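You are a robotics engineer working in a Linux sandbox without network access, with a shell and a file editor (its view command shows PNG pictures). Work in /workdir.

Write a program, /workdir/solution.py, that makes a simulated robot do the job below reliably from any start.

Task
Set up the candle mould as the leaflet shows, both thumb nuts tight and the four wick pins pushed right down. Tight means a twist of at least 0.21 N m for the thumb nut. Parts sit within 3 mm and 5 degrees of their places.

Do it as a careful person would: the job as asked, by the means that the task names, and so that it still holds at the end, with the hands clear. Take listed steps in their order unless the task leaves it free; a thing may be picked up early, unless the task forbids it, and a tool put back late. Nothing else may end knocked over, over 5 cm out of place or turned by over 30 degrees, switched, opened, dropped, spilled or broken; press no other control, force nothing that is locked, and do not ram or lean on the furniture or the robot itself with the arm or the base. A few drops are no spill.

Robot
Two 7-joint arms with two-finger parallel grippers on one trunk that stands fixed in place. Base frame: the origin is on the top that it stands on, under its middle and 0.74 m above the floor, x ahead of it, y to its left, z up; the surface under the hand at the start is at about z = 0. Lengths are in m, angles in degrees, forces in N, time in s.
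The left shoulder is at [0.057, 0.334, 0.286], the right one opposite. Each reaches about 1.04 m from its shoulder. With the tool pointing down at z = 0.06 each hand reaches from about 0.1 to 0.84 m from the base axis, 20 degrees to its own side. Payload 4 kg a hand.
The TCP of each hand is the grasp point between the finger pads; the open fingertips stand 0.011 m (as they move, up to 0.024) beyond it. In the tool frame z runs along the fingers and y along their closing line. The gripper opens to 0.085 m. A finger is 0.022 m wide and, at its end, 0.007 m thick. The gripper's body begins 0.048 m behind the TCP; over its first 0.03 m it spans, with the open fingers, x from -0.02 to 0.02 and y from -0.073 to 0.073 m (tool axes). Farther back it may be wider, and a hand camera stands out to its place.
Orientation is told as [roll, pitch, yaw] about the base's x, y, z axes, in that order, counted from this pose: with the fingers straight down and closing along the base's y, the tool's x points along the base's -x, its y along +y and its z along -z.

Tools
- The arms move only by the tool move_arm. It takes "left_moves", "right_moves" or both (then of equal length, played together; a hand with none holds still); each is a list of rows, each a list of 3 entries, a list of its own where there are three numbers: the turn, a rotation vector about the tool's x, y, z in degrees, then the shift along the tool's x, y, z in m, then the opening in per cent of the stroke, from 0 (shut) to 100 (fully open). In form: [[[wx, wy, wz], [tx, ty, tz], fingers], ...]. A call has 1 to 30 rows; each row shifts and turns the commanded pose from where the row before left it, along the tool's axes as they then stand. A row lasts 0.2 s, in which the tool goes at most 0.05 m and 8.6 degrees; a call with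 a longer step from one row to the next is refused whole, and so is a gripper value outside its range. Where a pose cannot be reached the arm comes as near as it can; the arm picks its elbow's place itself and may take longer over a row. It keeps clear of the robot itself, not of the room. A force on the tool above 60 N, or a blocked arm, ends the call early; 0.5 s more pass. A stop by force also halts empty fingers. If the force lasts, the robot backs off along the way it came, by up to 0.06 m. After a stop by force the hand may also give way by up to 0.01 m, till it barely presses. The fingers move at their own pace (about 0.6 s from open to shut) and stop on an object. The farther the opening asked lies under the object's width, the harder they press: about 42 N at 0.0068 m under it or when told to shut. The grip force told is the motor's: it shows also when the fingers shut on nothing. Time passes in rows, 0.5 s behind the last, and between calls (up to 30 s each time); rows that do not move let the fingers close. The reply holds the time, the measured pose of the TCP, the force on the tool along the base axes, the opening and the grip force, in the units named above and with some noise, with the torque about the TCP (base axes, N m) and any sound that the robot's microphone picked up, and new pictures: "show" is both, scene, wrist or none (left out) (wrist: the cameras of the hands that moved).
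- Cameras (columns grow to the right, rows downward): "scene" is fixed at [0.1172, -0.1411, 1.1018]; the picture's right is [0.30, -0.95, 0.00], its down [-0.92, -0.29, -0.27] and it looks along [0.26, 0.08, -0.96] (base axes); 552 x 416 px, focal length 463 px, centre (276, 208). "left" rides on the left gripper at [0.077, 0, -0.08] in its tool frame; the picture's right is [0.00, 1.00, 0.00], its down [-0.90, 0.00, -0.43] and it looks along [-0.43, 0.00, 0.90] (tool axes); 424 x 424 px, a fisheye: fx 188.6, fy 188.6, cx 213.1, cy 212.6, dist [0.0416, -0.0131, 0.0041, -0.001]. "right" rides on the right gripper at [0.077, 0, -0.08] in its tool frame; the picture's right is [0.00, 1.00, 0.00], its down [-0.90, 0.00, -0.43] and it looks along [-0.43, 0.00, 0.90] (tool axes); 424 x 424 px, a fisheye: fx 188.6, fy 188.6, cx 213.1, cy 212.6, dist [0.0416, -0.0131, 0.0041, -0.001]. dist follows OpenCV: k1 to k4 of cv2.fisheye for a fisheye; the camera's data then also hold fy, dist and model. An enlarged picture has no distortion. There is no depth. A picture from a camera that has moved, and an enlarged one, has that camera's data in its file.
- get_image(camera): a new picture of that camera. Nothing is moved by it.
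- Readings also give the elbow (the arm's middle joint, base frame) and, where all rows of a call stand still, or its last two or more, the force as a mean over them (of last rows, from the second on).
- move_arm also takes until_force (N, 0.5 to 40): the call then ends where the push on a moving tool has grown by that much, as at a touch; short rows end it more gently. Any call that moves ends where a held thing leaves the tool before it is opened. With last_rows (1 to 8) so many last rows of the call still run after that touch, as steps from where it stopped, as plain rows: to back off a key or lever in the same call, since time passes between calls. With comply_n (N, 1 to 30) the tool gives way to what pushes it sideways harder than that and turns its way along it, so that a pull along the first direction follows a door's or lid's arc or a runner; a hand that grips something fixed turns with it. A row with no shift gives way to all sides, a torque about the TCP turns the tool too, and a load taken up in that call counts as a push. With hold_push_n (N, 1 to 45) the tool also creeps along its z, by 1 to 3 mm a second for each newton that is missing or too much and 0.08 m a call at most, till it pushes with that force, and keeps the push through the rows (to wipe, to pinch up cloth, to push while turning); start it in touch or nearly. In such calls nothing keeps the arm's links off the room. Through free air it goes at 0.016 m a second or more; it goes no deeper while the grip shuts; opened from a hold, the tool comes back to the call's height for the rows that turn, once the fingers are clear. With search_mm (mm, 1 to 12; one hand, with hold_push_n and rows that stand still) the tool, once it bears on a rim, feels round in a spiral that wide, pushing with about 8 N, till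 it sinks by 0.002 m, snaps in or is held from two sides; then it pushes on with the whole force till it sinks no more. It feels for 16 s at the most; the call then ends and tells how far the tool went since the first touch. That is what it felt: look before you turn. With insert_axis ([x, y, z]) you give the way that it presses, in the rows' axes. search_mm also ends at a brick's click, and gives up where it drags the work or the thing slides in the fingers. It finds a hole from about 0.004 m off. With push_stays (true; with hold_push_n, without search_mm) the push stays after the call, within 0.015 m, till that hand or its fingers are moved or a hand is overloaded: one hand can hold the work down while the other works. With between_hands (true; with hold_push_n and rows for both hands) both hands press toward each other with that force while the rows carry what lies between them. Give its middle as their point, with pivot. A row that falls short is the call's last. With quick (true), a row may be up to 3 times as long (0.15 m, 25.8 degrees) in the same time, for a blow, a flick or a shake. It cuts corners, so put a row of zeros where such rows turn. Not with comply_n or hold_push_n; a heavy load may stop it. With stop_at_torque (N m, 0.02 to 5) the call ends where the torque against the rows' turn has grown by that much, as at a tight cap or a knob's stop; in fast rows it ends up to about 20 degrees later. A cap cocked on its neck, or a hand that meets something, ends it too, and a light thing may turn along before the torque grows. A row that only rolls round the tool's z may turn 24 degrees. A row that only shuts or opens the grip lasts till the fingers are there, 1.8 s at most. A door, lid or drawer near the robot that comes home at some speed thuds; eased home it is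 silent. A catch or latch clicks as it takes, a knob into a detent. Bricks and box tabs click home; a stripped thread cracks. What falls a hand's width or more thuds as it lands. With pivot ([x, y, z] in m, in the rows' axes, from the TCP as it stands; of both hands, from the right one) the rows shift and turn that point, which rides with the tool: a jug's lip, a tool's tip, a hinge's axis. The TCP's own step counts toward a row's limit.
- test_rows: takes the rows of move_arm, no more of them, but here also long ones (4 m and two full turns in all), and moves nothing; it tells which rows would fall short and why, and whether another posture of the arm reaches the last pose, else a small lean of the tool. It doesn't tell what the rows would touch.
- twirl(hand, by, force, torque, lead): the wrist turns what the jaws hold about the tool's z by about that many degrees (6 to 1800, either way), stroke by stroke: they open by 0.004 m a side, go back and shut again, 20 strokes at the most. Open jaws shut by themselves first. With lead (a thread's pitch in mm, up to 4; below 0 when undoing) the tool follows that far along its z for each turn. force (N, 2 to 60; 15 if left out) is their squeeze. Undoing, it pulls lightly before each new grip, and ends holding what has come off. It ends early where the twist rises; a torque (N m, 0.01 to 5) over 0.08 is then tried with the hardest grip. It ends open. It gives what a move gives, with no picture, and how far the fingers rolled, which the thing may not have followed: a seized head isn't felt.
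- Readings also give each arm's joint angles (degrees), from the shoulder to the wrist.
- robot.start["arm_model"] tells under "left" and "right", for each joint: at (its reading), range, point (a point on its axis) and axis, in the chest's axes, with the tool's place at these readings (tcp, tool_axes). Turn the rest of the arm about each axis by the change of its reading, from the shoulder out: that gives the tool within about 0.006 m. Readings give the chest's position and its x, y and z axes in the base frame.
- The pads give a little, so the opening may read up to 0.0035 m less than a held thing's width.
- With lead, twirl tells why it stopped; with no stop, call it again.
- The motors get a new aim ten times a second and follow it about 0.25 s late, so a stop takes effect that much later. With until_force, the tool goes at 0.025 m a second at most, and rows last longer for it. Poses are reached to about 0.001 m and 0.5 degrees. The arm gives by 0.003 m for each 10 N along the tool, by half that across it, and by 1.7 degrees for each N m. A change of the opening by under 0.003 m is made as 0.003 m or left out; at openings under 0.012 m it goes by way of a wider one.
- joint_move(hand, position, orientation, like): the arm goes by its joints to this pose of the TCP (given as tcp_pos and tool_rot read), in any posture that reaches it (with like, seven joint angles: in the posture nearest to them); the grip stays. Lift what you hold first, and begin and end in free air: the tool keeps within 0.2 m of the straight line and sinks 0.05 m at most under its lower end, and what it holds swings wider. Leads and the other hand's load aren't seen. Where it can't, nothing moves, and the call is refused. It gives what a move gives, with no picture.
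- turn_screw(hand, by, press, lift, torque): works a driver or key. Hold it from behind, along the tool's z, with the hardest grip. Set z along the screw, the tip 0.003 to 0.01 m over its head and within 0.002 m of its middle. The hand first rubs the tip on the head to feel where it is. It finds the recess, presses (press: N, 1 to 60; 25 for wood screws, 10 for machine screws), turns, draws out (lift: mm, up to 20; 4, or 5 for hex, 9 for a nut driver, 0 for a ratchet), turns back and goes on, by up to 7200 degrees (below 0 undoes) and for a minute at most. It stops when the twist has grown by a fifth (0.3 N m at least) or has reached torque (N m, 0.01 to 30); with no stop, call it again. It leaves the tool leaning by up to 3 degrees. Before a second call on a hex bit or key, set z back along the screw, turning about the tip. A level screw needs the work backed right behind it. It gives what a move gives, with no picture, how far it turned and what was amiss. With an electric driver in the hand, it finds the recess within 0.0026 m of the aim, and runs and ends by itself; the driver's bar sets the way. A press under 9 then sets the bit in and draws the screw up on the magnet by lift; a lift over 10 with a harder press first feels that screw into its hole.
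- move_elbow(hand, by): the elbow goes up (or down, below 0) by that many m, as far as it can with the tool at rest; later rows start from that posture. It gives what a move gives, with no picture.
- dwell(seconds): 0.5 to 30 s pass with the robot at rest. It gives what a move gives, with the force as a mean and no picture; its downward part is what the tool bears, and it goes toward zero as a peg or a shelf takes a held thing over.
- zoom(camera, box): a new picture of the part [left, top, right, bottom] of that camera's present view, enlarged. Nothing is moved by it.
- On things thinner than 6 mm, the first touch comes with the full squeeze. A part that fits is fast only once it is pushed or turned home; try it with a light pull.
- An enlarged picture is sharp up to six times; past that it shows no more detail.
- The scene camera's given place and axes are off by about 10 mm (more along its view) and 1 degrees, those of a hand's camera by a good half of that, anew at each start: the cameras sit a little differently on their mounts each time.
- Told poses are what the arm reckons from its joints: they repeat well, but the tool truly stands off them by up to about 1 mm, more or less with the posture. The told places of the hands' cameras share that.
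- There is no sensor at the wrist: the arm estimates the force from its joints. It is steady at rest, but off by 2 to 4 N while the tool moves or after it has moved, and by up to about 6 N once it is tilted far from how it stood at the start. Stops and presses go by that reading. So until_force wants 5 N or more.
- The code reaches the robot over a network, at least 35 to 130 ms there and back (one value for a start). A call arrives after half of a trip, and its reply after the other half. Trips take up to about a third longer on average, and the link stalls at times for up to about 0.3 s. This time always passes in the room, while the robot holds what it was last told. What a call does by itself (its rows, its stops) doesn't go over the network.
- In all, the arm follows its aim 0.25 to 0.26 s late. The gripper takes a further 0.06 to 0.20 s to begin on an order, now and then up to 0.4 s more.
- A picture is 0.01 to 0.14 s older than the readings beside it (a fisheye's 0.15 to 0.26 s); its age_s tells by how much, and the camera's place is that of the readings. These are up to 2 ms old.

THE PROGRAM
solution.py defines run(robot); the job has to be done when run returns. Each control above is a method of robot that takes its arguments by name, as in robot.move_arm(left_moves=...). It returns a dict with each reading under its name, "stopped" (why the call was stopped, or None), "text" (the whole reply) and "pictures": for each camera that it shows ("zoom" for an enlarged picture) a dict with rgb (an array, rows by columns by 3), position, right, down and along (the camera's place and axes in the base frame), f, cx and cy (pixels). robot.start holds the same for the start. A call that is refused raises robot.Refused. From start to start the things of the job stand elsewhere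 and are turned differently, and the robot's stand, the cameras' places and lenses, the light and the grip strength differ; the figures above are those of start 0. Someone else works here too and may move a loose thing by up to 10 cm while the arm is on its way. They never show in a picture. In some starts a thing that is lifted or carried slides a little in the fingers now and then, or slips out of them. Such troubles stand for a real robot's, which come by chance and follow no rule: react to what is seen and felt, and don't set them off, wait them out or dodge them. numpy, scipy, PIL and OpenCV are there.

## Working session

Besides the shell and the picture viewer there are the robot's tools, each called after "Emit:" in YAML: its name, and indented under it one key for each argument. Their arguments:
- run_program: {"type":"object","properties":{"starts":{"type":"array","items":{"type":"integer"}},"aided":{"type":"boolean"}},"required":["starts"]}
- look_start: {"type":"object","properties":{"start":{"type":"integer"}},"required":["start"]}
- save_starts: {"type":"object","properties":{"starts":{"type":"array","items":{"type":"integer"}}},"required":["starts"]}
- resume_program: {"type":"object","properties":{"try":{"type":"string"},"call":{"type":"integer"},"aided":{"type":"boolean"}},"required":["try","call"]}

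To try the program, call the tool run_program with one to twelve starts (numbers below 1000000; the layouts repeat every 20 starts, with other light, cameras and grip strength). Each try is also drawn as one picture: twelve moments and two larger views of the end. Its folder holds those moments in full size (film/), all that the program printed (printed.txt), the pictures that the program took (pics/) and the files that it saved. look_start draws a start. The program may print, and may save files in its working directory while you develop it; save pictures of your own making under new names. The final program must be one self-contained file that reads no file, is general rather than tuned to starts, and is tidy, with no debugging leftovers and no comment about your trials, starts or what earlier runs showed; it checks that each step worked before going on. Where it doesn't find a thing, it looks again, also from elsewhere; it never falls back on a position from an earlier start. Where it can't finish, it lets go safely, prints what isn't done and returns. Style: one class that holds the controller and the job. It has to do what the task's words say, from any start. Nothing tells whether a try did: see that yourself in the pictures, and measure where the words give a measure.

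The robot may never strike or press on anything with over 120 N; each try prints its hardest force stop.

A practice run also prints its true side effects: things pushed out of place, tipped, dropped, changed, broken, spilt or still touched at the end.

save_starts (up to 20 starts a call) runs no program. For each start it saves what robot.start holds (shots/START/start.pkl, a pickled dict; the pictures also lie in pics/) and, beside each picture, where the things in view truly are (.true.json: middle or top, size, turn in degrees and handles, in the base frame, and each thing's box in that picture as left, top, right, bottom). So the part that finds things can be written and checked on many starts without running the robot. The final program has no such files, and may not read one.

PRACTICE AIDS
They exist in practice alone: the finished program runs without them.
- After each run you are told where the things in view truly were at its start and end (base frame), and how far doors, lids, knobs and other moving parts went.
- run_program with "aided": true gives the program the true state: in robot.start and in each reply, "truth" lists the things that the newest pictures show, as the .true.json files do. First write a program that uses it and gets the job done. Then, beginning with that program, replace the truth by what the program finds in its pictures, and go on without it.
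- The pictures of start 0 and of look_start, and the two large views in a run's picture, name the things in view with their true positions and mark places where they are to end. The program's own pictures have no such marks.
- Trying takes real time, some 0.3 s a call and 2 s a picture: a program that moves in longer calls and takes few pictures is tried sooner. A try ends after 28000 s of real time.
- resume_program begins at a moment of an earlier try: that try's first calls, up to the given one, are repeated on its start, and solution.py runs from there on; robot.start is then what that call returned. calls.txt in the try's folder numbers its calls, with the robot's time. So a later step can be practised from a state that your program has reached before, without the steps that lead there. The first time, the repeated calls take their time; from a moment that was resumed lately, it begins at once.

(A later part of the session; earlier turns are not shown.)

```bash
cd /workdir && sed -n 420,820p src/d_job.py
```

```text
                    return Bag(cost=cost, arm=pick.arm, thing=thing, hold=None, pick=pick, slide=path[-1])
        return None

    def choose(self, things, seat):
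        """The best plan toward the seat: straight there, by way of the table, or by making room first."""
        plans = [self.plan(things, seat, True)]
        for thing in things:
            if not any(plan and plan.cost < 14 + 10 * (plan.spot is not None) for plan in plans):
                plans.append(self.plan_by_table(thing, seat) if self.can_pick(thing) else None)
        for thing in things:
            if not any(plans):
                plans.append(self.plan_room(thing) or thing.kind in LONG and self.plan_drag(thing))
        if not any(plans):
            self.beyond_reach.append(things[0])
            self.lose(things[0], 'cannot be reached')
        return min(filter(None, plans), key=lambda plan: plan.cost)

    # ---------------------------------------------------------- handling

    def busy_arm(self):
        return next((arm for arm in self.arms if arm.held), None)

    @contextmanager
    def trying(self, arm, way):
        """Makes later plans shun this way of reaching unless what is done with it works."""
        self.failed.append((arm, way.tool))
        yield
        self.failed.pop()

    def lose(self, thing, why='is not where it was'):
        """Gives up what is known of a loose thing, so that it is sought anew."""
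        self.loose = [other for other in self.loose if other is not thing]
        self.lost.append((thing.kind, thing.pose @ shift(z=PIN_HEAD) if thing.kind == 'pin' else hub(thing)))
        raise Trouble(f'the {thing.kind} {why}')

    def close_in(self, plan):
        """Brings the open fingers round the planned thing, measuring it on the way, and grips it."""
        arm, thing, hold = plan.arm, plan.thing, plan.hold
        tips = apply(plan.pick.tool, hand_points(hold.width))[:, 2].min()
        over = max(body_points(SHAPES[thing.kind], thing.pose)[:, 2].max() - tips, 0) + 0.014
        # From high up a finger may hide the thing: only the look from just above it has to succeed.
        self.locate(arm, thing, 12)
        goal = thing.pose @ plan.turned @ plan.grasp
        self.move(arm, at_height(goal, self.tool(arm)[2, 3]), rest=0)
        for _ in range(3):
            short = self.feel(arm, shift(z=over) @ goal, step=0.01)
            if not (self.locate(arm, thing, 5) or self.locate(arm, thing, 14)):
                self.lose(thing)
            before, goal = goal, thing.pose @ plan.turned @ plan.grasp
            if short > 3 or apart(goal, before) < 0.003:
                break
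        if short > 3 or self.feel(arm, goal) > 3:
            raise Trouble(f'the hand cannot get at the {thing.kind}')
        self.fingers(arm, 0)
        if abs(self.width(arm) - hold.width) > min(4, hold.width - 0.8):
            self.fingers(arm, hold.width + 2 * FINGER_ROOM)
            raise Trouble(f'the {thing.kind} is not gripped properly')

    def fetch(self, plan):
        """Picks the planned thing up."""
        arm, thing = plan.arm, plan.thing
        with self.trying(arm, plan.pick):
            self.fingers(arm, plan.hold.width + 2 * FINGER_ROOM)
            self.travel(arm, self.hover(plan.pick.tool))
            self.close_in(plan)
        thing.in_hand, thing.width = inv(plan.grasp), self.width(arm)
        thing.in_hand[::2, 3] = (inv(self.tool(arm)) @ thing.pose @ plan.turned)[::2, 3]
        self.loose = [other for other in self.loose if other is not thing]
        arm.held, arm.plan = thing, plan
        self.rise(arm)
        if thing.kind in LONG:
            self.check_hold(arm)

    def check_hold(self, arm):
        """Puts the held part back, to be sought anew, if it doesn't sit in the hand anything like as planned."""
        thing = arm.held
        if not self.look_in_hand(arm):
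            self.put_back(arm)
            self.lose(thing)

    def holding(self, arm, pose, height=0.0):
        """The tool's pose that holds the part height (mm) above this pose."""
        return shift(z=height * MM) @ pose @ inv(arm.held.in_hand)

    def has_room(self, arm, pose):
        """Tells whether the hand's body stays clear while it holds its part in this pose."""
        points = hand_points(self.width(arm))
        return is_clear(self.height_map(), apply(self.holding(arm, pose), points[points[:, 2] < -0.06]))

    def offsets(self, arm, pose):
        """How far the held part's mouths are from where this pose would put them (mm)."""
        points = mouths(arm.held.kind)
        return (apply(self.tool(arm) @ arm.held.in_hand, points) - apply(pose, points)) / MM

    def release(self, arm):
        thing, arm.held = arm.held, None
        self.fingers(arm, thing.width + 2 * FINGER_ROOM - 2)

    def set_down(self, arm, spot, bare=False):
        """Puts the held part down in this pose, if asked only on bare table, and withdraws the hand."""
        thing, planned = arm.held, inv(arm.plan.grasp)
        tool = spot @ arm.plan.grasp
        self.travel(arm, self.hover(tool, tool[2, 3] - underside(thing.kind, spot)))
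        self.look_in_hand(arm)
        if not self.has_room(arm, spot):
            thing.in_hand = shift(*hub(Bag(kind=thing.kind, pose=thing.in_hand))[:3, 3]) \
                @ inv(hub(Bag(kind=thing.kind, pose=planned))) @ planned
        self.feel(arm, self.holding(arm, spot, 8), step=0.01)
        if all(self.feel(arm, self.holding(arm, spot, -4), force, 0.003) > 9 for force in (6, 10)) and bare:
            self.clutter[around(spot, 0.02)] = 0.02
            raise Trouble(f'the {thing.kind} meets something on the table')
        thing.pose = shift(*self.offsets(arm, spot).mean(0)[:2] * MM) @ spot
        thing.askew = thing.askew and underside(thing.kind, spot) > 0.002
        self.release(arm)
        self.loose.append(thing)
        if thing.kind in LONG and lean(spot) > 45:
            self.move(arm, self.tool(arm) @ shift(z=-0.02), step=0.005)
            self.rise(arm)
            self.lose(thing, 'has been tipped')
        self.rise(arm)

    def take(self, kind, seat):
        """Gets a part of this kind into a grip that can seat it; returns the arm that holds it."""
        arm = self.busy_arm()
        if arm:
            plan = arm.plan
            puts = self.reaches(kind, seat, plan.grasp, plan.hold, self.ladders(goal=seat), (0,)) * (plan.spot is None)
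            plan.put = min((put for put in puts if put.arm is arm), key=lambda put: put.cost, default=None)
            if plan.put and plan.put.cost < 30:
                return arm
            self.put_back(arm)
        for _ in range(6):
            things = [thing for thing in self.loose if thing.kind == kind]
            if not things:
                self.lost.append((kind, self.base))
                raise Trouble(f'no {kind} is to be seen')
            on_mould = [thing for thing in things if overlaps(thing, Bag(kind='base', pose=self.base))]
            plan = self.choose(on_mould[:1] or things, seat)
            self.carry_out(plan)
            if plan.spot is None:
                return plan.arm
        raise Trouble(f'the {kind} cannot be gripped for its seat')

    def drag(self, plan):
        """Slides the planned thing along the table; where that leaves it has to be seen."""
        arm, thing = plan.arm, plan.thing
        with self.trying(arm, plan.pick):
            self.fingers(arm, 0)
            self.travel(arm, self.hover(plan.pick.tool))
            point = inv(thing.pose) @ plan.pick.tool
            self.locate(arm, thing, 12)
            touch = frame(plan.pick.tool[:3, :3], (thing.pose @ point)[:3, 3])
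            self.feel(arm, touch @ shift(z=-0.02), step=0.01)
            if self.feel(arm, touch @ shift(z=0.005), 6, 0.002) > 11:
                raise Trouble(f'the hand cannot get at the {thing.kind}')
            self.send(arm, [STILL] * 5, hold_push_n=DRAG_PUSH)
            self.move(arm, plan.slide @ self.tool(arm), 0.01, hold_push_n=DRAG_PUSH)
            thing.pose = plan.slide @ thing.pose
            self.lose(thing)

    def carry_out(self, plan):
        """Fetches the planned thing, and sets it down again if it is bound for the table."""
        if plan.hold is None:
            self.drag(plan)
        self.fetch(plan)
        if plan.spot is not None:
            with self.trying(plan.arm, plan.put):
                self.set_down(plan.arm, plan.spot @ plan.put.turned, bare=True)

    def put_back(self, arm):
        self.set_down(arm, arm.held.pose @ arm.plan.turned)

    def look_ahead(self):
        """Moves parts to open places if the stack that is to grow on the base would shut them in."""
        for thing in [thing for thing in self.loose if thing.kind in ('plate', 'spacer', 'bar', 'nut')]:
            built, self.built = self.built, STEPS[:STEPS.index((thing.kind, SEATS[thing.kind].places[0]))]
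            with self.leaving_out([other for other in self.loose if other.kind in dict(self.built)]):
                shut_in, self.built = not self.can_pick(thing, 9), built
            if shut_in and not self.busy_arm():
                plan = (self.plan_by_table(thing, self.base @ seat_pose(thing.kind, 0)) if self.can_pick(thing)
                        else thing.kind in LONG and self.plan_drag(thing))
                if plan:
                    self.carry_out(plan)

    # ----------------------------------------------------------- fitting

    def aim(self, arm, seat):
        """Brings the held part over its seat and measures both."""
        kind, entry, above = arm.held.kind, SEATS[arm.held.kind].entry, arm.plan.put.above
        if kind in LONG:
            poses = [shift(*(self.base[:3, 1] * side + (0, 0, 0.02))) @ above for side in (-0.1, 0.1)]
            heights, hand = widen(np.maximum(self.height_map(), self.clutter), 14), hand_points(self.width(arm))
            poses = [pose for pose in poses if self.posture(arm, pose) is not None and is_clear(heights, apply(pose, hand))]
            self.travel(arm, min(poses, key=lambda pose: apart(pose, self.tool(arm)), default=above))
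            self.check_hold(arm)
            self.locate_base(arm, [(x, 0, 150) for x in RODS])
            self.move(arm, self.holding(arm, self.base @ seat, entry + 30))
        else:
            spots = [seat[:3, 3] / MM + (0, 0, entry)]
            self.travel(arm, above)
            self.check_hold(arm)
            self.locate_base(arm, spots)
            if self.offsets(arm, self.base @ seat)[0, 2] > entry + 60:
                self.feel(arm, self.holding(arm, self.base @ seat, entry + 30), step=0.01)
                self.locate_base(arm, spots)

    def line_up(self, arm, goal, height):
        """Holds the part just above its way in, as exactly as the arm can."""
        if arm.held.kind == 'pin':
            self.look_at_tip(arm, self.holding(arm, goal, height + 42))
        if not self.has_room(arm, goal):
            raise Trouble(f'the {arm.held.kind} has turned too far in the fingers')
        self.feel(arm, self.holding(arm, goal, height + 5))
        self.look_in_hand(arm)
        for _ in range(4):
            self.feel(arm, self.holding(arm, goal, height))
            if norm(self.offsets(arm, goal)[:, :2], axis=1).max() < 0.5:
                return

    def engage(self, arm, seat):
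        """Starts the held part on its seat, shifting it after each miss; returns the pose that let it in."""
        kind, goal = arm.held.kind, self.base @ seat
        entry, play, probe = SEATS[kind].entry, SEATS[kind].play, SEATS[kind].probe
        errors = np.random.default_rng().standard_t(5, (400, 3)) * SEATS[kind].scatter
        guesses = [goal @ shift(x * MM, y * MM) @ spin(yaw) for x, y, yaw in errors]
        places = np.array([apply(guess, mouths(kind))[:, :2] for guess in guesses])
        belief = np.ones(len(guesses))

        def chance(tried):
            return (1 + np.tanh((play - norm(places - tried, axis=2) / MM) / 0.6)) / 2

        for _ in range(9):
            self.line_up(arm, goal, entry + 3)
            tried = chance(apply(self.tool(arm) @ arm.held.in_hand, mouths(kind))[:, :2])
            for force in (7,) if kind in LONG else (7, 11):
                if self.feel(arm, self.holding(arm, goal, entry - probe), force, 0.003) < 1.5:
                    break
            self.look_in_hand(arm)
            depths = entry - self.offsets(arm, goal)[:, 2]
            inside = depths > probe - 2.5
            if inside.all():
                return goal
            belief *= np.where(inside, tried, 1 - tried).prod(1) + 0.01
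            goal = guesses[np.argmax([belief @ chance(place).prod(1) for place in places])]
            self.move(arm, shift(z=(depths.max() + 6) * MM) @ self.tool(arm), step=0.005, rest=0)
        raise Trouble(f'the {kind} does not go in')

    def lower(self, arm, goal, height):
        """Slides the engaged part down till it rests within height (mm) of the goal, working it if it sticks."""
        kind = arm.held.kind
        for attempt in range(4):
            if attempt > 1:
                path = [(0, 0, 0)] + [(np.cos(k) * attempt / 2, np.sin(k) * attempt / 2, -3) for k in range(8)] + [(0, 0, -3)]
                self.send(arm, [((0, 0, 0), way * MM @ self.tool(arm)[:3, :3]) for way in np.diff(path, axis=0)])
            self.feel(arm, self.holding(arm, goal, -5), 12 if attempt else 7, 0.004)
            self.look_in_hand(arm)
            heights = self.offsets(arm, goal)[:, 2]
            if heights.max() < height:
                return
            if np.ptp(heights) > 5:
                self.feel(arm, self.holding(arm, goal, heights.max() + 2), 14)
        if self.feel(arm, self.holding(arm, goal, SEATS[kind].entry + 8), 14) > 5:
            self.release(arm)
        raise Trouble(f'the {kind} sticks above its seat')

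    def twirl(self, arm, by, torque=NUT_TORQUES[0]):
        """Turns the nut between the fingers; tells whether it withstood the torque from the start."""
        reply = self.call('twirl', hand=arm.name, by=by, force=20, torque=torque, lead=np.sign(by) * THREAD_PITCH)
        arm.opening = self.width(arm)
        return 'torque asked' in reply['text'] and abs(reply['fingers rolled']) < 30

    def tighten(self, arm, seat):
        """Runs the nut that sits on its rod down till it is tight, backing it off if it binds on the way.

        If the fingers slide on a nut that is down, it has had all they can give: less is asked to prove that.
        """
        hold, tight, torques = GRIPS['nut'][0], False, list(NUT_TORQUES)
        self.fingers(arm, hold.width + 2 * FINGER_ROOM + 2)
        for _ in range(12):
            pose = self.inspect(arm, 'nut', seat)
            if pose is None:
                break
            height = (inv(self.base @ seat) @ pose)[2, 3] / MM
            if tight and height < 2.5:
                return
            goal = shift(*pose[:3, 3]) @ spin(heading(self.tool(arm) @ DOWN)) @ grasp_pose(hold, 0)
            if self.feel(arm, goal) > 3:
                break
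            if tight:
                self.twirl(arm, -240)
            torque = torques.pop(0) if height < 1 and len(torques) > 1 else torques[0]
            tight = self.twirl(arm, float(np.clip(360 * (height + 2) / THREAD_PITCH, 360, 1800)), torque)
        raise Trouble('the nut does not get tight')

    def press(self, arm, seat):
        """Presses a pin that stands in the mould right down with the shut fingertips."""
        grasp = grasp_pose(grip(0, SHAPES['pin'].size[2]), 0)
        touch = shift(*(self.base @ seat)[:3, 3]) @ spin(heading(self.tool(arm) @ DOWN)) @ grasp
        self.move(arm, shift(z=0.025) @ touch, step=0.01, rest=0)
        self.fingers(arm, 0)
        self.feel(arm, shift(z=-0.008) @ touch, 15, 0.002)
        for _ in range(3):
            self.send(arm, [STILL] * 10, hold_push_n=PIN_PUSH)
            if abs(self.tool(arm)[2, 3] - touch[2, 3]) < 2 * MM:
                return
        raise Trouble('the pin does not go right down')

    def put_on(self, kind, seat):
        """Fetches a part and lets go of it on its seat; returns the arm that did."""
        arm = self.take(kind, shift(z=PROUD.get(kind, 0) * MM) @ self.base @ seat)
        seat = seat @ arm.plan.put.turned
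        with self.trying(arm, arm.plan.put):
            self.aim(arm, seat)
            self.placed = kind
            goal = self.engage(arm, seat)
        self.lower(arm, self.base @ seat if kind == 'pin' else goal, {'nut': 8.5, 'pin': 12}.get(kind, 3))
        if kind == 'nut':
            arm.held = None
            self.twirl(arm, 360)
        else:
            self.release(arm)
        self.rise(arm)
        return arm

    def install(self, kind, place):
        """Fits one part of this kind at this place along the mould (mm), or finishes what a former try began."""
        seat, arm = seat_pose(kind, place), None
        if self.busy_arm() or not self.placed:
            self.placed = None
            arm = self.put_on(kind, seat)
        if arm is None or lean(self.tool(arm) @ DOWN) > 25 or self.inspect(arm, kind, seat) is None:
            arm = self.go_over(self.base @ seat)
            self.locate_base(arm, [seat[:3, 3] / MM])
            if self.inspect(arm, kind, seat) is None:
                self.placed = None
                self.lost.append((kind, self.base @ seat))
                raise Trouble(f'the {kind} is not on its seat')
        if kind == 'nut':
            self.tighten(arm, seat)
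        elif kind == 'pin':
            self.press(arm, seat)
        self.rise(arm)
        self.built.append((kind, place))
        self.placed = None

    # ----------------------------------------------------------- the job

    def persist(self, step, *arguments):
        """Does a step; after a mishap it lifts the hands, seeks what got lost and tries again."""
        for attempt in range(TRIES):
            try:
                for arm in self.arms * (attempt > 0):
                    self.rise(arm)
                while self.lost:
                    kind, near = self.lost.pop()
                    if kind == 'base' or self.missing(kind):
                        self.seek(kind, near)
                return step(*arguments)
            except Trouble as trouble:
                last = trouble
        raise last

    def withdraw(self):
        """Puts back whatever a hand still holds, or else lowers it till it rests, and turns both arms aside."""
        for arm in self.arms:
            with suppress(Trouble):
                self.rise(arm)
                if arm.held:
                    self.put_back(arm)
            with suppress(Trouble):
                if arm.held:
                    self.feel(arm, at_height(self.tool(arm), 0), step=0.01)
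                    self.release(arm)
                    self.rise(arm)
        for arm in self.arms:
            with suppress(Trouble):
                self.park(arm)

    def work(self):
        try:
            self.survey()
            for kind, place in STEPS:
                if (kind, place) == ('tube', CELLS[0]):
                    with suppress(Trouble):
                        self.persist(self.look_ahead)
                self.persist(self.install, kind, place)
        except Exception as trouble:
            left = [kind for kind, _ in STEPS[len(self.built):]]
            print(f'Stopped: {trouble}. Not done:', ', '.join(f'{left.count(kind)} x {kind}' for kind in dict.fromkeys(left)))
        finally:
            self.withdraw()


def run(robot):
    MouldSetter(robot).work()
```

```bash
cd /workdir && cat src/c_control.py
```

```text
# ----------------------------------------------------------------- the job

# Clearances in mm with their costs: from measured things, and from the generous outlines of the rest.
MARGINS = ((14, 0.0), (9, 1.0), (6, 2.5), (4, 5.0), (2, 12.0))
CLUTTER_MARGINS = ((12, 0.0), (6, 1.0), (2, 2.5), (-2, 5.0), (-6, 9.0), (-10, 15.0), (-16, 25.0))
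WRIST = 0.31
MAST = (-0.05, 0.0)
SAFE_HEIGHT = 0.2
FINGER_ROOM = 6
NUT_TORQUES = (0.34, 0.34, 0.3, 0.27, 0.24, 0.22)
THREAD_PITCH = 1.25
PIN_PUSH = 45
DRAG_PUSH = 10
TRIES = 14
STILL = np.zeros((2, 3))
# Places that a hand may pass through on its way: how far out from its shoulder, and how high (m).
STOPS = (*product((0.4, 0.27, 0.52), (0.32, 0.42)), (0.15, 0.43))
# Places to look from: the arm's side, then how far ahead and to the left of the mould's guide bar (m).
STATIONS = ((-1, -0.06, -0.42), (1, -0.06, 0.4), (1, -0.22, 0.15), (-1, -0.22, -0.15), (1, -0.3, 0.42),
            (1, -0.1, 0.08), (1, 0.04, 0.26), (-1, 0.02, -0.22), (-1, -0.3, -0.36), (1, -0.34, 0.0), (-1, -0.3, -0.05))

# The parts in the leaflet's order, all in mm: their places along the mould, the height of their feet
# there, how far above that they first meet the mould, how far they are tried in from there, by how much
# they may miss and still slide in, and the aim's likely errors (along, across and in degrees).
SEATS = {
    'plug': Bag(places=CELLS, height=12, entry=8, probe=6, play=2.5, scatter=(1.5, 1.5, 0)),
    'tube': Bag(places=CELLS, height=26, entry=12, probe=6, play=3, scatter=(1.8, 1.5, 0)),
    'plate': Bag(places=(0,), height=111, entry=55.5, probe=8, play=1.5, scatter=(0.9, 0.9, 0.2)),
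    'spacer': Bag(places=RODS, height=124, entry=42.5, probe=6, play=1.8, scatter=(1.2, 1.2, 0)),
    'bar': Bag(places=(0,), height=144, entry=22.5, probe=8, play=1.5, scatter=(0.9, 0.9, 0.2)),
    'nut': Bag(places=RODS, height=154, entry=12.5, probe=6, play=1.5, scatter=(1.2, 1.2, 0)),
    'pin': Bag(places=CELLS, height=19, entry=135, probe=11, play=3.2, scatter=(2.2, 1.2, 0)),
}
# How far above their seats parts stand till they are screwed or pressed down (mm).
PROUD = {'nut': 6, 'pin': 7}
STEPS = [(kind, place) for kind, seat in SEATS.items() for place in seat.places]
# How far round a part the stand that it comes on may reach, and how high it is at most (m).
STANDS = {'pin': (0.05, 0.07), 'plate': (0.16, 0.02), 'bar': (0.12, 0.02)}


def seat_pose(kind, place):
    return shift(place * MM, 0, SEATS[kind].height * MM)


def mouths(kind):
    """The points of a part that have to find their way on to or into the mould."""
    return np.outer(RODS if kind in LONG else (0,), (MM, 0, 0))


def mast_gap(elbow, tool):
    """How near the forearm comes to the robot's mast."""
    return norm(np.linspace(elbow, apply(tool, (0, 0, -WRIST)), 8)[:, :2] - MAST, axis=1).min()


def both_ways(angles):
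    return sorted({sign * angle for angle in angles for sign in (-1, 1)}, key=abs)


def either_end(thing):
    """The moves that leave a thing as it lies but for which end counts as its foot."""
    return [np.eye(4)] + [upside_down(thing.kind)] * (thing.kind in REVERSIBLE and lean(thing.pose) > 20)


def grip(width, tips, tilts=(0,), rolls=(0,), aside=0, seats=True, foot=np.eye(4), deep=0, yaw=0):
    """A way to hold a part: its width there, the fingertips' height over its foot (or over the face that
    serves as that), the hand's possible tilts along and across the pads, how far toward the pads' lower
    corner the part's axis lies, and whether the part can be seated when held so."""
    return Bag(width=width, tips=tips, tilts=tilts, rolls=rolls, aside=aside, seats=seats, foot=foot, deep=deep, yaw=yaw)


def side_grip(width, middle, deep, by_ends=False):
    """A way to lift a lying part: the pads' middle is so far along its axis, and they reach so deep past it."""
    return grip(width, middle - 11, (90,), seats=False, deep=deep, yaw=90 * by_ends)


def grasp_pose(hold, tilt):
    """The tool's pose in the frame of the part that it holds."""
    height = hold.tips + (11 - hold.aside) * abs(np.sin(tilt * DEG))
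    return (hold.foot @ shift(z=height * MM) @ spin(0, tilt) @ spin(hold.yaw) @ DOWN
            @ shift(np.sign(tilt) * hold.aside * MM, 0, (hold.deep - fingertip(hold.width)) * MM))


GRIPS = {
    'plug': [grip(33, 15), grip(40, 3, seats=False), grip(40, 3, (15, 30, 45, 60), aside=6, seats=False),
             grip(40, 9, (30, 45, 60), aside=6, seats=False, foot=upside_down('plug')), side_grip(40, 7, 7)],
    'tube': [grip(40, 62, (0, 15, 30)), grip(40, 55, (45, 60, 75), aside=6), side_grip(40, 45, 7)],
    'plate': [grip(54, 2.5, (0, 10, 20, 30), (0, 6))],
    'spacer': [grip(20, 4, (0, 15)), grip(20, 3, (30, 45, 60), aside=3),
               side_grip(20, 10, 4), side_grip(20, 10, 4, by_ends=True)],
    'bar': [grip(20, 1, (0, 10, 20), (0, 7, 14, 21))]
    + [grip(10, 12, (0, 20), (0, 7, 14, 21), seats=False, foot=shift(0, -0.01, 0.005) @ spin(0, 0, -90), yaw=yaw)
       for yaw in (0, 180)],
    'nut': [grip(30, 5), grip(30, 2, (15, 30, 45, 60), aside=6, seats=False),
            grip(30, 2, (30, 45, 60), aside=6, seats=False, foot=upside_down('nut')),
            side_grip(30, 10, 6), side_grip(16, 8, 8, by_ends=True)],
    'pin': [grip(14, 138, (0, 15)), grip(14, 135, (60, 75), aside=3), side_grip(14, 145, 3.5),
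            side_grip(3, 110, 2.5), side_grip(3, 70, 2), side_grip(3, 35, 1.5)],
}
# The bar on one long edge, leaning so far that it falls flat when it is let go.
PROPPED = shift(y=-0.01) @ spin(0, 0, 54) @ shift(y=0.01)
# How far along and across them (mm) the long parts may be pressed to drag them, and how: the plate in a hole.
DRAGS = {'plate': ((CELLS[-1],), (0,), grip(0, 4, (0, 15))),
         'bar': ((125, 0), (0, 7), grip(0, 13.5, (0, 15, 25, 30, 35), aside=11))}


# What is raised when a step didn't work, but may on another try.
Trouble = RuntimeError


class MouldSetter:
    """Drives the two arms and does the job."""

    def __init__(self, robot):
        self.robot = robot
        self.now = dict(robot.start)
        self.arms = [self.describe_arm('left', 1), self.describe_arm('right', -1)]
        self.bench = np.eye(4)
        self.leaflet = self.wall = self.base = None
        self.clutter = np.zeros(MAP_SIZE, np.float32)
        self.table = np.zeros(MAP_SIZE, bool)
        self.loose, self.rests, self.built, self.placed = [], [], [], None
        self.lost, self.looked_at, self.failed, self.beyond_reach = [], [], [], []

    # ---------------------------------------------------------- readings

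    def call(self, control, **arguments):
        try:
            reply = getattr(self.robot, control)(**arguments)
        except self.robot.Refused as refusal:
            raise Trouble(f'{control} was refused: {refusal}') from None
        self.now.update(reply)
        return reply

    def tool(self, arm):
        roll, pitch, yaw = self.now[arm.name + '_tool_rot']
        return shift(*self.now[arm.name + '_tcp_pos']) @ spin(yaw, pitch, roll) @ DOWN

    def width(self, arm):
        return self.now[arm.name + '_width'] / MM

    def joints(self, arm):
        return np.radians(self.now[arm.name + '_joint angles'])

    # -------------------------------------------------------- kinematics

    def describe_arm(self, name, side):
        model, lens = self.now['arm_model'][name], self.now['pictures'][name]
        arm = Bag(name=name, side=side, parked=False, held=None, plan=None, opening=85.0,
                  lens=Bag(f=lens['f'], centre=np.array([lens['cx'], lens['cy']]) - 0.5, dist=lens['dist']),
                  at=np.radians(model['at']), limits=np.radians(model['range']),
                  points=np.array(model['point']) + self.now['chest position'],
                  axes=unit(np.array(model['axis'])))
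        arm.cross = np.cross(np.eye(3), arm.axes[:, None])
        arm.tool = self.tool(arm)
        arm.mount = inv(arm.tool) @ camera_pose(lens)
        return arm

    @staticmethod
    def forward(arm, joints):
        """The tool's pose, and a point on each joint's axis with that axis."""
        angles = (joints - arm.at)[:, None, None]
        turns = np.eye(3) + np.sin(angles) * arm.cross + (1 - np.cos(angles)) * arm.cross @ arm.cross
        rotation, place = np.eye(3), np.zeros(3)
        points, axes = np.zeros((7, 3)), np.zeros((7, 3))
        for k in range(7):
            points[k], axes[k] = rotation @ arm.points[k] + place, rotation @ arm.axes[k]
            rotation = rotation @ turns[k]
            place = points[k] - rotation @ arm.points[k]
        return frame(rotation, place) @ arm.tool, points, axes

    def posture(self, arm, pose):
        """Elbow-up joint angles for the pose, or None where it isn't well within reach."""
        def angle(start, end, axis):
            return np.arctan2(np.cross(start, end) @ axis, start @ end)

        upper, fore = 0.421, 0.314
        wrist = apply(pose, (0, 0, -WRIST))
        aim = wrist - arm.points[1]
        if not 0.255 < norm(aim) < 0.722:
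            return None
        for _ in range(3):
            reach = min(norm(aim), upper + fore - MM)
            rise = np.arccos((upper ** 2 + reach ** 2 - fore ** 2) / (2 * upper * reach))
            bend = np.arccos((reach ** 2 - upper ** 2 - fore ** 2) / (2 * upper * fore))
            joints = np.array([np.arctan2(aim[1], aim[0]) * arm.axes[0, 2],
                               np.arccos(unit(aim)[2]) - rise, 0, bend, 0, 0, 0])
            straight, points, axes = self.forward(arm, joints)
            aim = aim + wrist - apply(straight, (0, 0, -WRIST))
        hinge = unit(np.cross(straight[:3, 2], pose[:3, 2]))
        joints[4:6] = angle(axes[5], hinge, axes[4]), angle(straight[:3, 2], pose[:3, 2], hinge)
        bent, _, axes = self.forward(arm, joints)
        joints[6] = angle(bent[:3, 0], pose[:3, 0], axes[6])
        spare = np.array([10, 5, 0, 2, 60, 3, 8]) * DEG
        free = ((joints > arm.limits[:, 0] + spare) & (joints < arm.limits[:, 1] - spare)).all()
        return joints if free and mast_gap(points[3], pose) > 0.1 else None

    # ---------------------------------------------------------- the room

    def assembly(self, further=0):
        """The shapes of the mould as far as it is built, or so many steps further, in the base's frame."""
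        return group('base') + [(SHAPES[kind], seat_pose(kind, place)) for kind, place in STEPS[:len(self.built) + further]]

    def stages(self):
        """What the mould may look like, since a part that was let go on it may or may not be there."""
        return [self.assembly()] + [self.assembly(1)] * bool(self.placed and not self.busy_arm())

    def scene(self):
        """Every known part that rests somewhere, with its pose."""
        parts = bodies(self.loose)
        if self.base is not None:
            parts += [(form, self.base @ place) for form, place in self.assembly()]
        return parts

    @contextmanager
    def leaving_out(self, things):
        """Treats these loose things as gone for a while."""
        loose = self.loose
        self.loose = [thing for thing in loose if all(thing is not other for other in things)]
        try:
            yield
        finally:
            self.loose = loose

    def stand(self):
        """Outlines of the robot's own mast and of the feet of its arms."""
        def post(x, y, radius, top):
            return np.vstack([circle(x, z, radius)[::4, :3] for z in (0, top)]) * MM + (0, y * MM, 0)

        feet = [post(*arm.points[0, :2] / MM, 50, 350) for arm in self.arms]
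        block = corners(shape((174, 50, 111)), shift(-0.013))
        return feet + [block, post(0, 0, 50, 35), post(-5, 0, 20, 900), post(-65, 0, 45, 900)]

    def height_map(self, goal=None):
        """Heights of all measured things, but for the rod that a part is to go on at the goal."""
        heights = np.zeros(MAP_SIZE, np.float32)
        parts = [(form, pose) for form, pose in self.scene()
                 if goal is None or form is not SHAPES['rod'] or apart(pose, goal) > MM]
        for points in self.stand() + [body_points(form, pose) for form, pose in parts]:
            raise_map(heights, points, points[:, 2].max())
        if self.leaflet is not None:
            back, side, _ = np.moveaxis(apply(inv(self.leaflet), MAP_POINTS) / MM, 2, 0)
            # Farther to the right, the leaflets of other kits may lean along the same line.
            leaning = (abs(side) < 214) | (side < -400)
            heights = np.maximum(heights, leaning * np.clip((back + 3) * 1.85, 0, 272) * MM)
        if self.wall is not None:
            heights[apply(inv(self.wall), MAP_POINTS)[..., 0] > -0.015] = 2.0
        return heights.astype(np.float32)

    @staticmethod
    def hover(pose, hang=0.0):
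        """The pose lifted till the fingers, or a load that hangs so far below, pass over the parts."""
        return at_height(pose, max(pose[2, 3] + 0.03, SAFE_HEIGHT + max(hang, 0.025)))

    def way_is_free(self, arm, start, end, points, heights):
        """Tells whether the points, which ride on the tool, pass over the heights in a joint move."""
        pose, chain, _ = self.forward(arm, start)
        least_gap, way = min(0.085, mast_gap(chain[3], pose) - 0.01), np.linspace(start, end, 34)[1:-1]
        for joints in way.reshape(4, 8, 7).swapaxes(0, 1).reshape(-1, 7)[::-1]:
            pose, chain, _ = self.forward(arm, joints)
            if not is_clear(heights, apply(pose, points)) or mast_gap(chain[3], pose) < least_gap:
                return False
        return True

    def route(self, arm, goal, detour):
        """The fewest postures by way of which the arm gets freely to the goal; a detour has one at least."""
        start, end = self.joints(arm), self.posture(arm, goal)
        if end is None:
            raise Trouble(f'a pose is out of reach of the {arm.name} arm')
        stops = []
        for (out, height), part in product(STOPS, (0.5, 0, 1, 0.25, 0.75)):
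            stops.append(self.posture(arm, shift(arm.points[1, 0] + out, arm.points[1, 1], height) @ spin(180) @ DOWN))
            stops[-1][[0, 6]] = (start + part * (end - start))[[0, 6]]
        lifts = [self.posture(arm, shift(z=rise) @ pose) for rise in (0.06, 0.12) for pose in (self.tool(arm), goal)]
        stops += [joints for joints in lifts if joints is not None]
        stops.sort(key=lambda joints: np.random.rand() if detour else norm(joints - start) + norm(joints - end))
        heights, points = self.height_map(), hand_points(self.width(arm))[::3]
        if arm.held:
            points = np.vstack([points, body_points(SHAPES[arm.held.kind], arm.held.in_hand)])
        for margin, clutter_margin in ((14, 14), (4, 4), (2, -16), (-6, -40)):
            grown = np.maximum(widen(heights, margin), widen(self.clutter, clutter_margin))
            unreached, routes = dict(enumerate(stops)), [[start]]
            for route in routes:
                if len(route) > detour and self.way_is_free(arm, route[-1], end, points, grown):
                    return route[1:] + [end]
                for k, joints in list(unreached.items()):
                    if self.way_is_free(arm, route[-1], joints, points, grown):
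                        routes.append(route + [unreached.pop(k)])
        raise Trouble(f'there is no free way for the {arm.name} arm')

    # ------------------------------------------------------------ motion

    def check_grip(self, arm):
        """Notes where the held part has gone if it has slipped out: perhaps on to its seat."""
        thing, tool = arm.held, self.tool(arm)
        if thing and (self.width(arm) < max(thing.width - 6, 0.8) or 'left the tool' in (self.now['stopped'] or '')):
            arm.held = None
            if arm.plan.spot is None and apart(tool, arm.plan.put.tool) < 0.04:
                self.placed = thing.kind
            self.lost.append((thing.kind, shift(*tool[:2, 3], 0.012)))
            raise Trouble(f'the {thing.kind} has slipped out')

    def send(self, arm, rows, **options):
        """Plays rows of turn and shift; returns why they were stopped, or None."""
        rows = [[np.degrees(turning).tolist(), list(map(float, way)), arm.opening / 0.85]
                for turning, way in rows]
        for first in range(0, len(rows), 30):
            reply = self.call('move_arm', **{arm.name + '_moves': rows[first:first + 30]}, **options)
            self.check_grip(arm)
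            if 'blocked' in (reply['stopped'] or ''):
                raise Trouble(f'the {arm.name} arm is blocked')
            if reply['stopped']:
                return reply['stopped']
        return None

    def move(self, arm, goal, step=0.04, rest=2, **options):
        """Goes straight to the goal, reckoned from the measured pose, and lets the arm settle."""
        change = inv(self.tool(arm)) @ goal
        turning = twist(change)
        count = int(max(norm(change[:3, 3]) / step, norm(turning) / 0.13)) + 1
        rows = [(turning / count, turn(-turning * k / count) @ change[:3, 3] / count) for k in range(count)]
        return self.send(arm, rows + [STILL] * rest, **options)

    def feel(self, arm, goal, force=9, step=0.005):
        """Goes slowly toward the goal and stops at a touch; returns how far it stays short (mm)."""
        self.move(arm, goal, step, until_force=force)
        return norm(self.tool(arm)[:3, 3] - goal[:3, 3]) / MM

    def fingers(self, arm, opening):
        arm.opening = float(np.clip(opening, 0, 85))
        self.send(arm, [STILL])

    def glide(self, arm, end, goal=None, halvings=3):
        """Moves the joints evenly to the end posture, in pieces where the robot wants that; tells if it could."""
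        start = self.joints(arm)
        poses = np.array([self.forward(arm, joints)[0] for joints in np.linspace(start, end, 15)])
        path, goal = poses[:, :3, 3], poses[-1] if goal is None else goal
        bulge = norm(path - np.linspace(path[0], path[-1], 15), axis=1).max()
        if bulge < 0.16 and path[:, 2].min() > path[[0, -1], 2].min() - 0.04:
            orientation = Rotation.from_matrix((goal @ DOWN)[:3, :3]).as_euler('xyz', degrees=True)
            with suppress(self.robot.Refused):
                self.now.update(self.robot.joint_move(hand=arm.name, position=goal[:3, 3].tolist(),
                                                      orientation=orientation.tolist(), like=np.degrees(end).tolist()))
                arm.parked = False
                self.check_grip(arm)
                if self.now['stopped']:
                    raise Trouble(f'the {arm.name} arm was stopped on its way')
                return True
        return halvings > 0 and self.glide(arm, (start + end) / 2, None, halvings - 1) \
            and self.glide(arm, end, goal, halvings - 1)

    def swing(self, arm, goal):
        """Goes by the joints to a pose in free air."""
        for detour in (False, True):
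            *stops, end = self.route(arm, goal, detour)
            if all(self.glide(arm, joints) for joints in stops) and self.glide(arm, end, goal):
                return self.call('dwell', seconds=0.5)
        raise Trouble(f'the {arm.name} arm refuses the way')

    def park(self, arm):
        """Turns the arm aside, along the wall and high above the table; where it can't, draws it in."""
        shoulder = shift(*arm.points[1, :2], 0.42)
        aside = frame(self.bench[:3, :3]) @ shift(y=0.26 * arm.side)
        for place in () if arm.parked else (aside, shift(0.15, 0, 0.01), shift(0.1, -0.12 * arm.side, 0.01)):
            with suppress(Trouble):
                self.swing(arm, shoulder @ place @ spin(180) @ DOWN)
                arm.parked = place is aside
                return

    def travel(self, arm, goal):
        self.park(self.arms[arm is self.arms[0]])
        self.swing(arm, goal)

    def go_over(self, spot, views=()):
        """Brings an open hand upright over this spot, for a view unlike the given ones; returns its arm."""
        heights, options = widen(np.maximum(self.height_map(), self.clutter), 12), []
        for arm, yaw, tilt in product(self.arms, range(0, 360, 30), (0, -20, -40)):
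            pose = self.hover(shift(*spot[:2, 3]) @ spin(yaw, tilt) @ DOWN)
            low, high = self.posture(arm, shift(z=-0.04) @ pose), self.posture(arm, pose)
            if low is not None and high is not None and is_clear(heights, apply(pose, hand_points(85))):
                cost = abs(high - self.joints(arm)).max() + abs(high[6]) + arm.parked - tilt
                cost += sum(max(0, 0.12 - apart(pose @ arm.mount, view.pose)) * 200 for view in views)
                options.append((cost, arm, pose))
        if not options:
            raise Trouble('no hand can get over a place')
        _, arm, pose = min(options, key=lambda option: option[0])
        self.travel(arm, pose)
        self.fingers(arm, 85)
        return arm

    def rise(self, arm):
        """Lifts the hand straight up to where it can travel."""
        here = self.tool(arm)
        hang = here[2, 3] - underside(arm.held.kind, here @ arm.held.in_hand) if arm.held else 0
        if here[2, 3] < SAFE_HEIGHT + max(hang, 0.025) - 0.005:
            self.move(arm, shift(z=0.02) @ here, step=0.01, rest=0)
            self.move(arm, self.hover(here, hang), step=0.03, rest=0)

    # ----------------------------------------------------------- looking

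    def view(self, arm, box=None):
        """The hand camera's whole picture, or an enlarged one of the box."""
        if box is None:
            picture = self.robot.get_image(camera=arm.name)['pictures'][arm.name]
        else:
            picture = self.robot.zoom(camera=arm.name, box=box)['pictures']['zoom']
        view = make_view(picture, self.tool(arm) @ arm.mount)
        view.tool, view.boxes = self.tool(arm), finger_boxes(self.width(arm))
        view.dist = arm.lens.dist if box is None else None
        return view

    def zoom(self, arm, points, pad):
        """An enlarged picture of the points and of pad (m) round them."""
        points = np.atleast_2d(points)
        eye = Bag(pose=self.tool(arm) @ arm.mount, **vars(arm.lens))
        pixels = project(eye, points)
        border = pad * eye.f / norm(points - eye.pose[:3, 3], axis=1).min()
        limit = 0.9 * eye.centre.min()
        low = np.clip(pixels.min(0) - border, eye.centre - limit, eye.centre + limit)
        high = np.clip(pixels.max(0) + border, eye.centre - limit, eye.centre + limit)
        half = np.clip((high - low).max() / 2, 30, 150)
        middle = np.clip((low + high) / 2, eye.centre - limit + half, eye.centre + limit - half)
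        return self.view(arm, np.rint([*(middle - half), *(middle + half)]).astype(int).tolist())

    def calibrate(self, arm):
        """Finds how the camera really sits on the hand from its views of the finger pads; tells if it did."""
        shots = []
        for opening in (85, 51):
            self.fingers(arm, opening)
            self.call('dwell', seconds=0.5)
            pads = finger_pads(self.width(arm))
            points = body_points(pads, np.eye(4))
            for side in (-1, 1):
                view = self.zoom(arm, apply(self.tool(arm), points[points[:, 1] * side > 0]), 0.011)
                view.boxes = None
                shots.append((view, pads))
        self.fingers(arm, 85)

        def sights(offset):
            return [sight(view, [(pads, view.tool @ offset)], view.tool @ offset) for view, pads in shots]

        rough = search(sights(np.eye(4)), np.array([16, 16, 28, 0, 0, 0]) * UNITS, np.array([1, 1, 2, 1, 1, 1]) * UNITS)
        fits = []
        for seam in (0, -1.55, 1.55):
            offset = rough @ shift(y=seam * MM)
            for _ in range(2):
                found = fit(sights(offset), np.array([8, 8, 12, 0.7, 0.7, 0.7]) * UNITS, offset)
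                offset = offset @ found.change
            fits.append((found.match, offset))
        match, offset = max(fits, key=lambda pair: pair[0])
        if match > 0.6:
            arm.mount = inv(offset) @ arm.mount
        return match > 0.8
```

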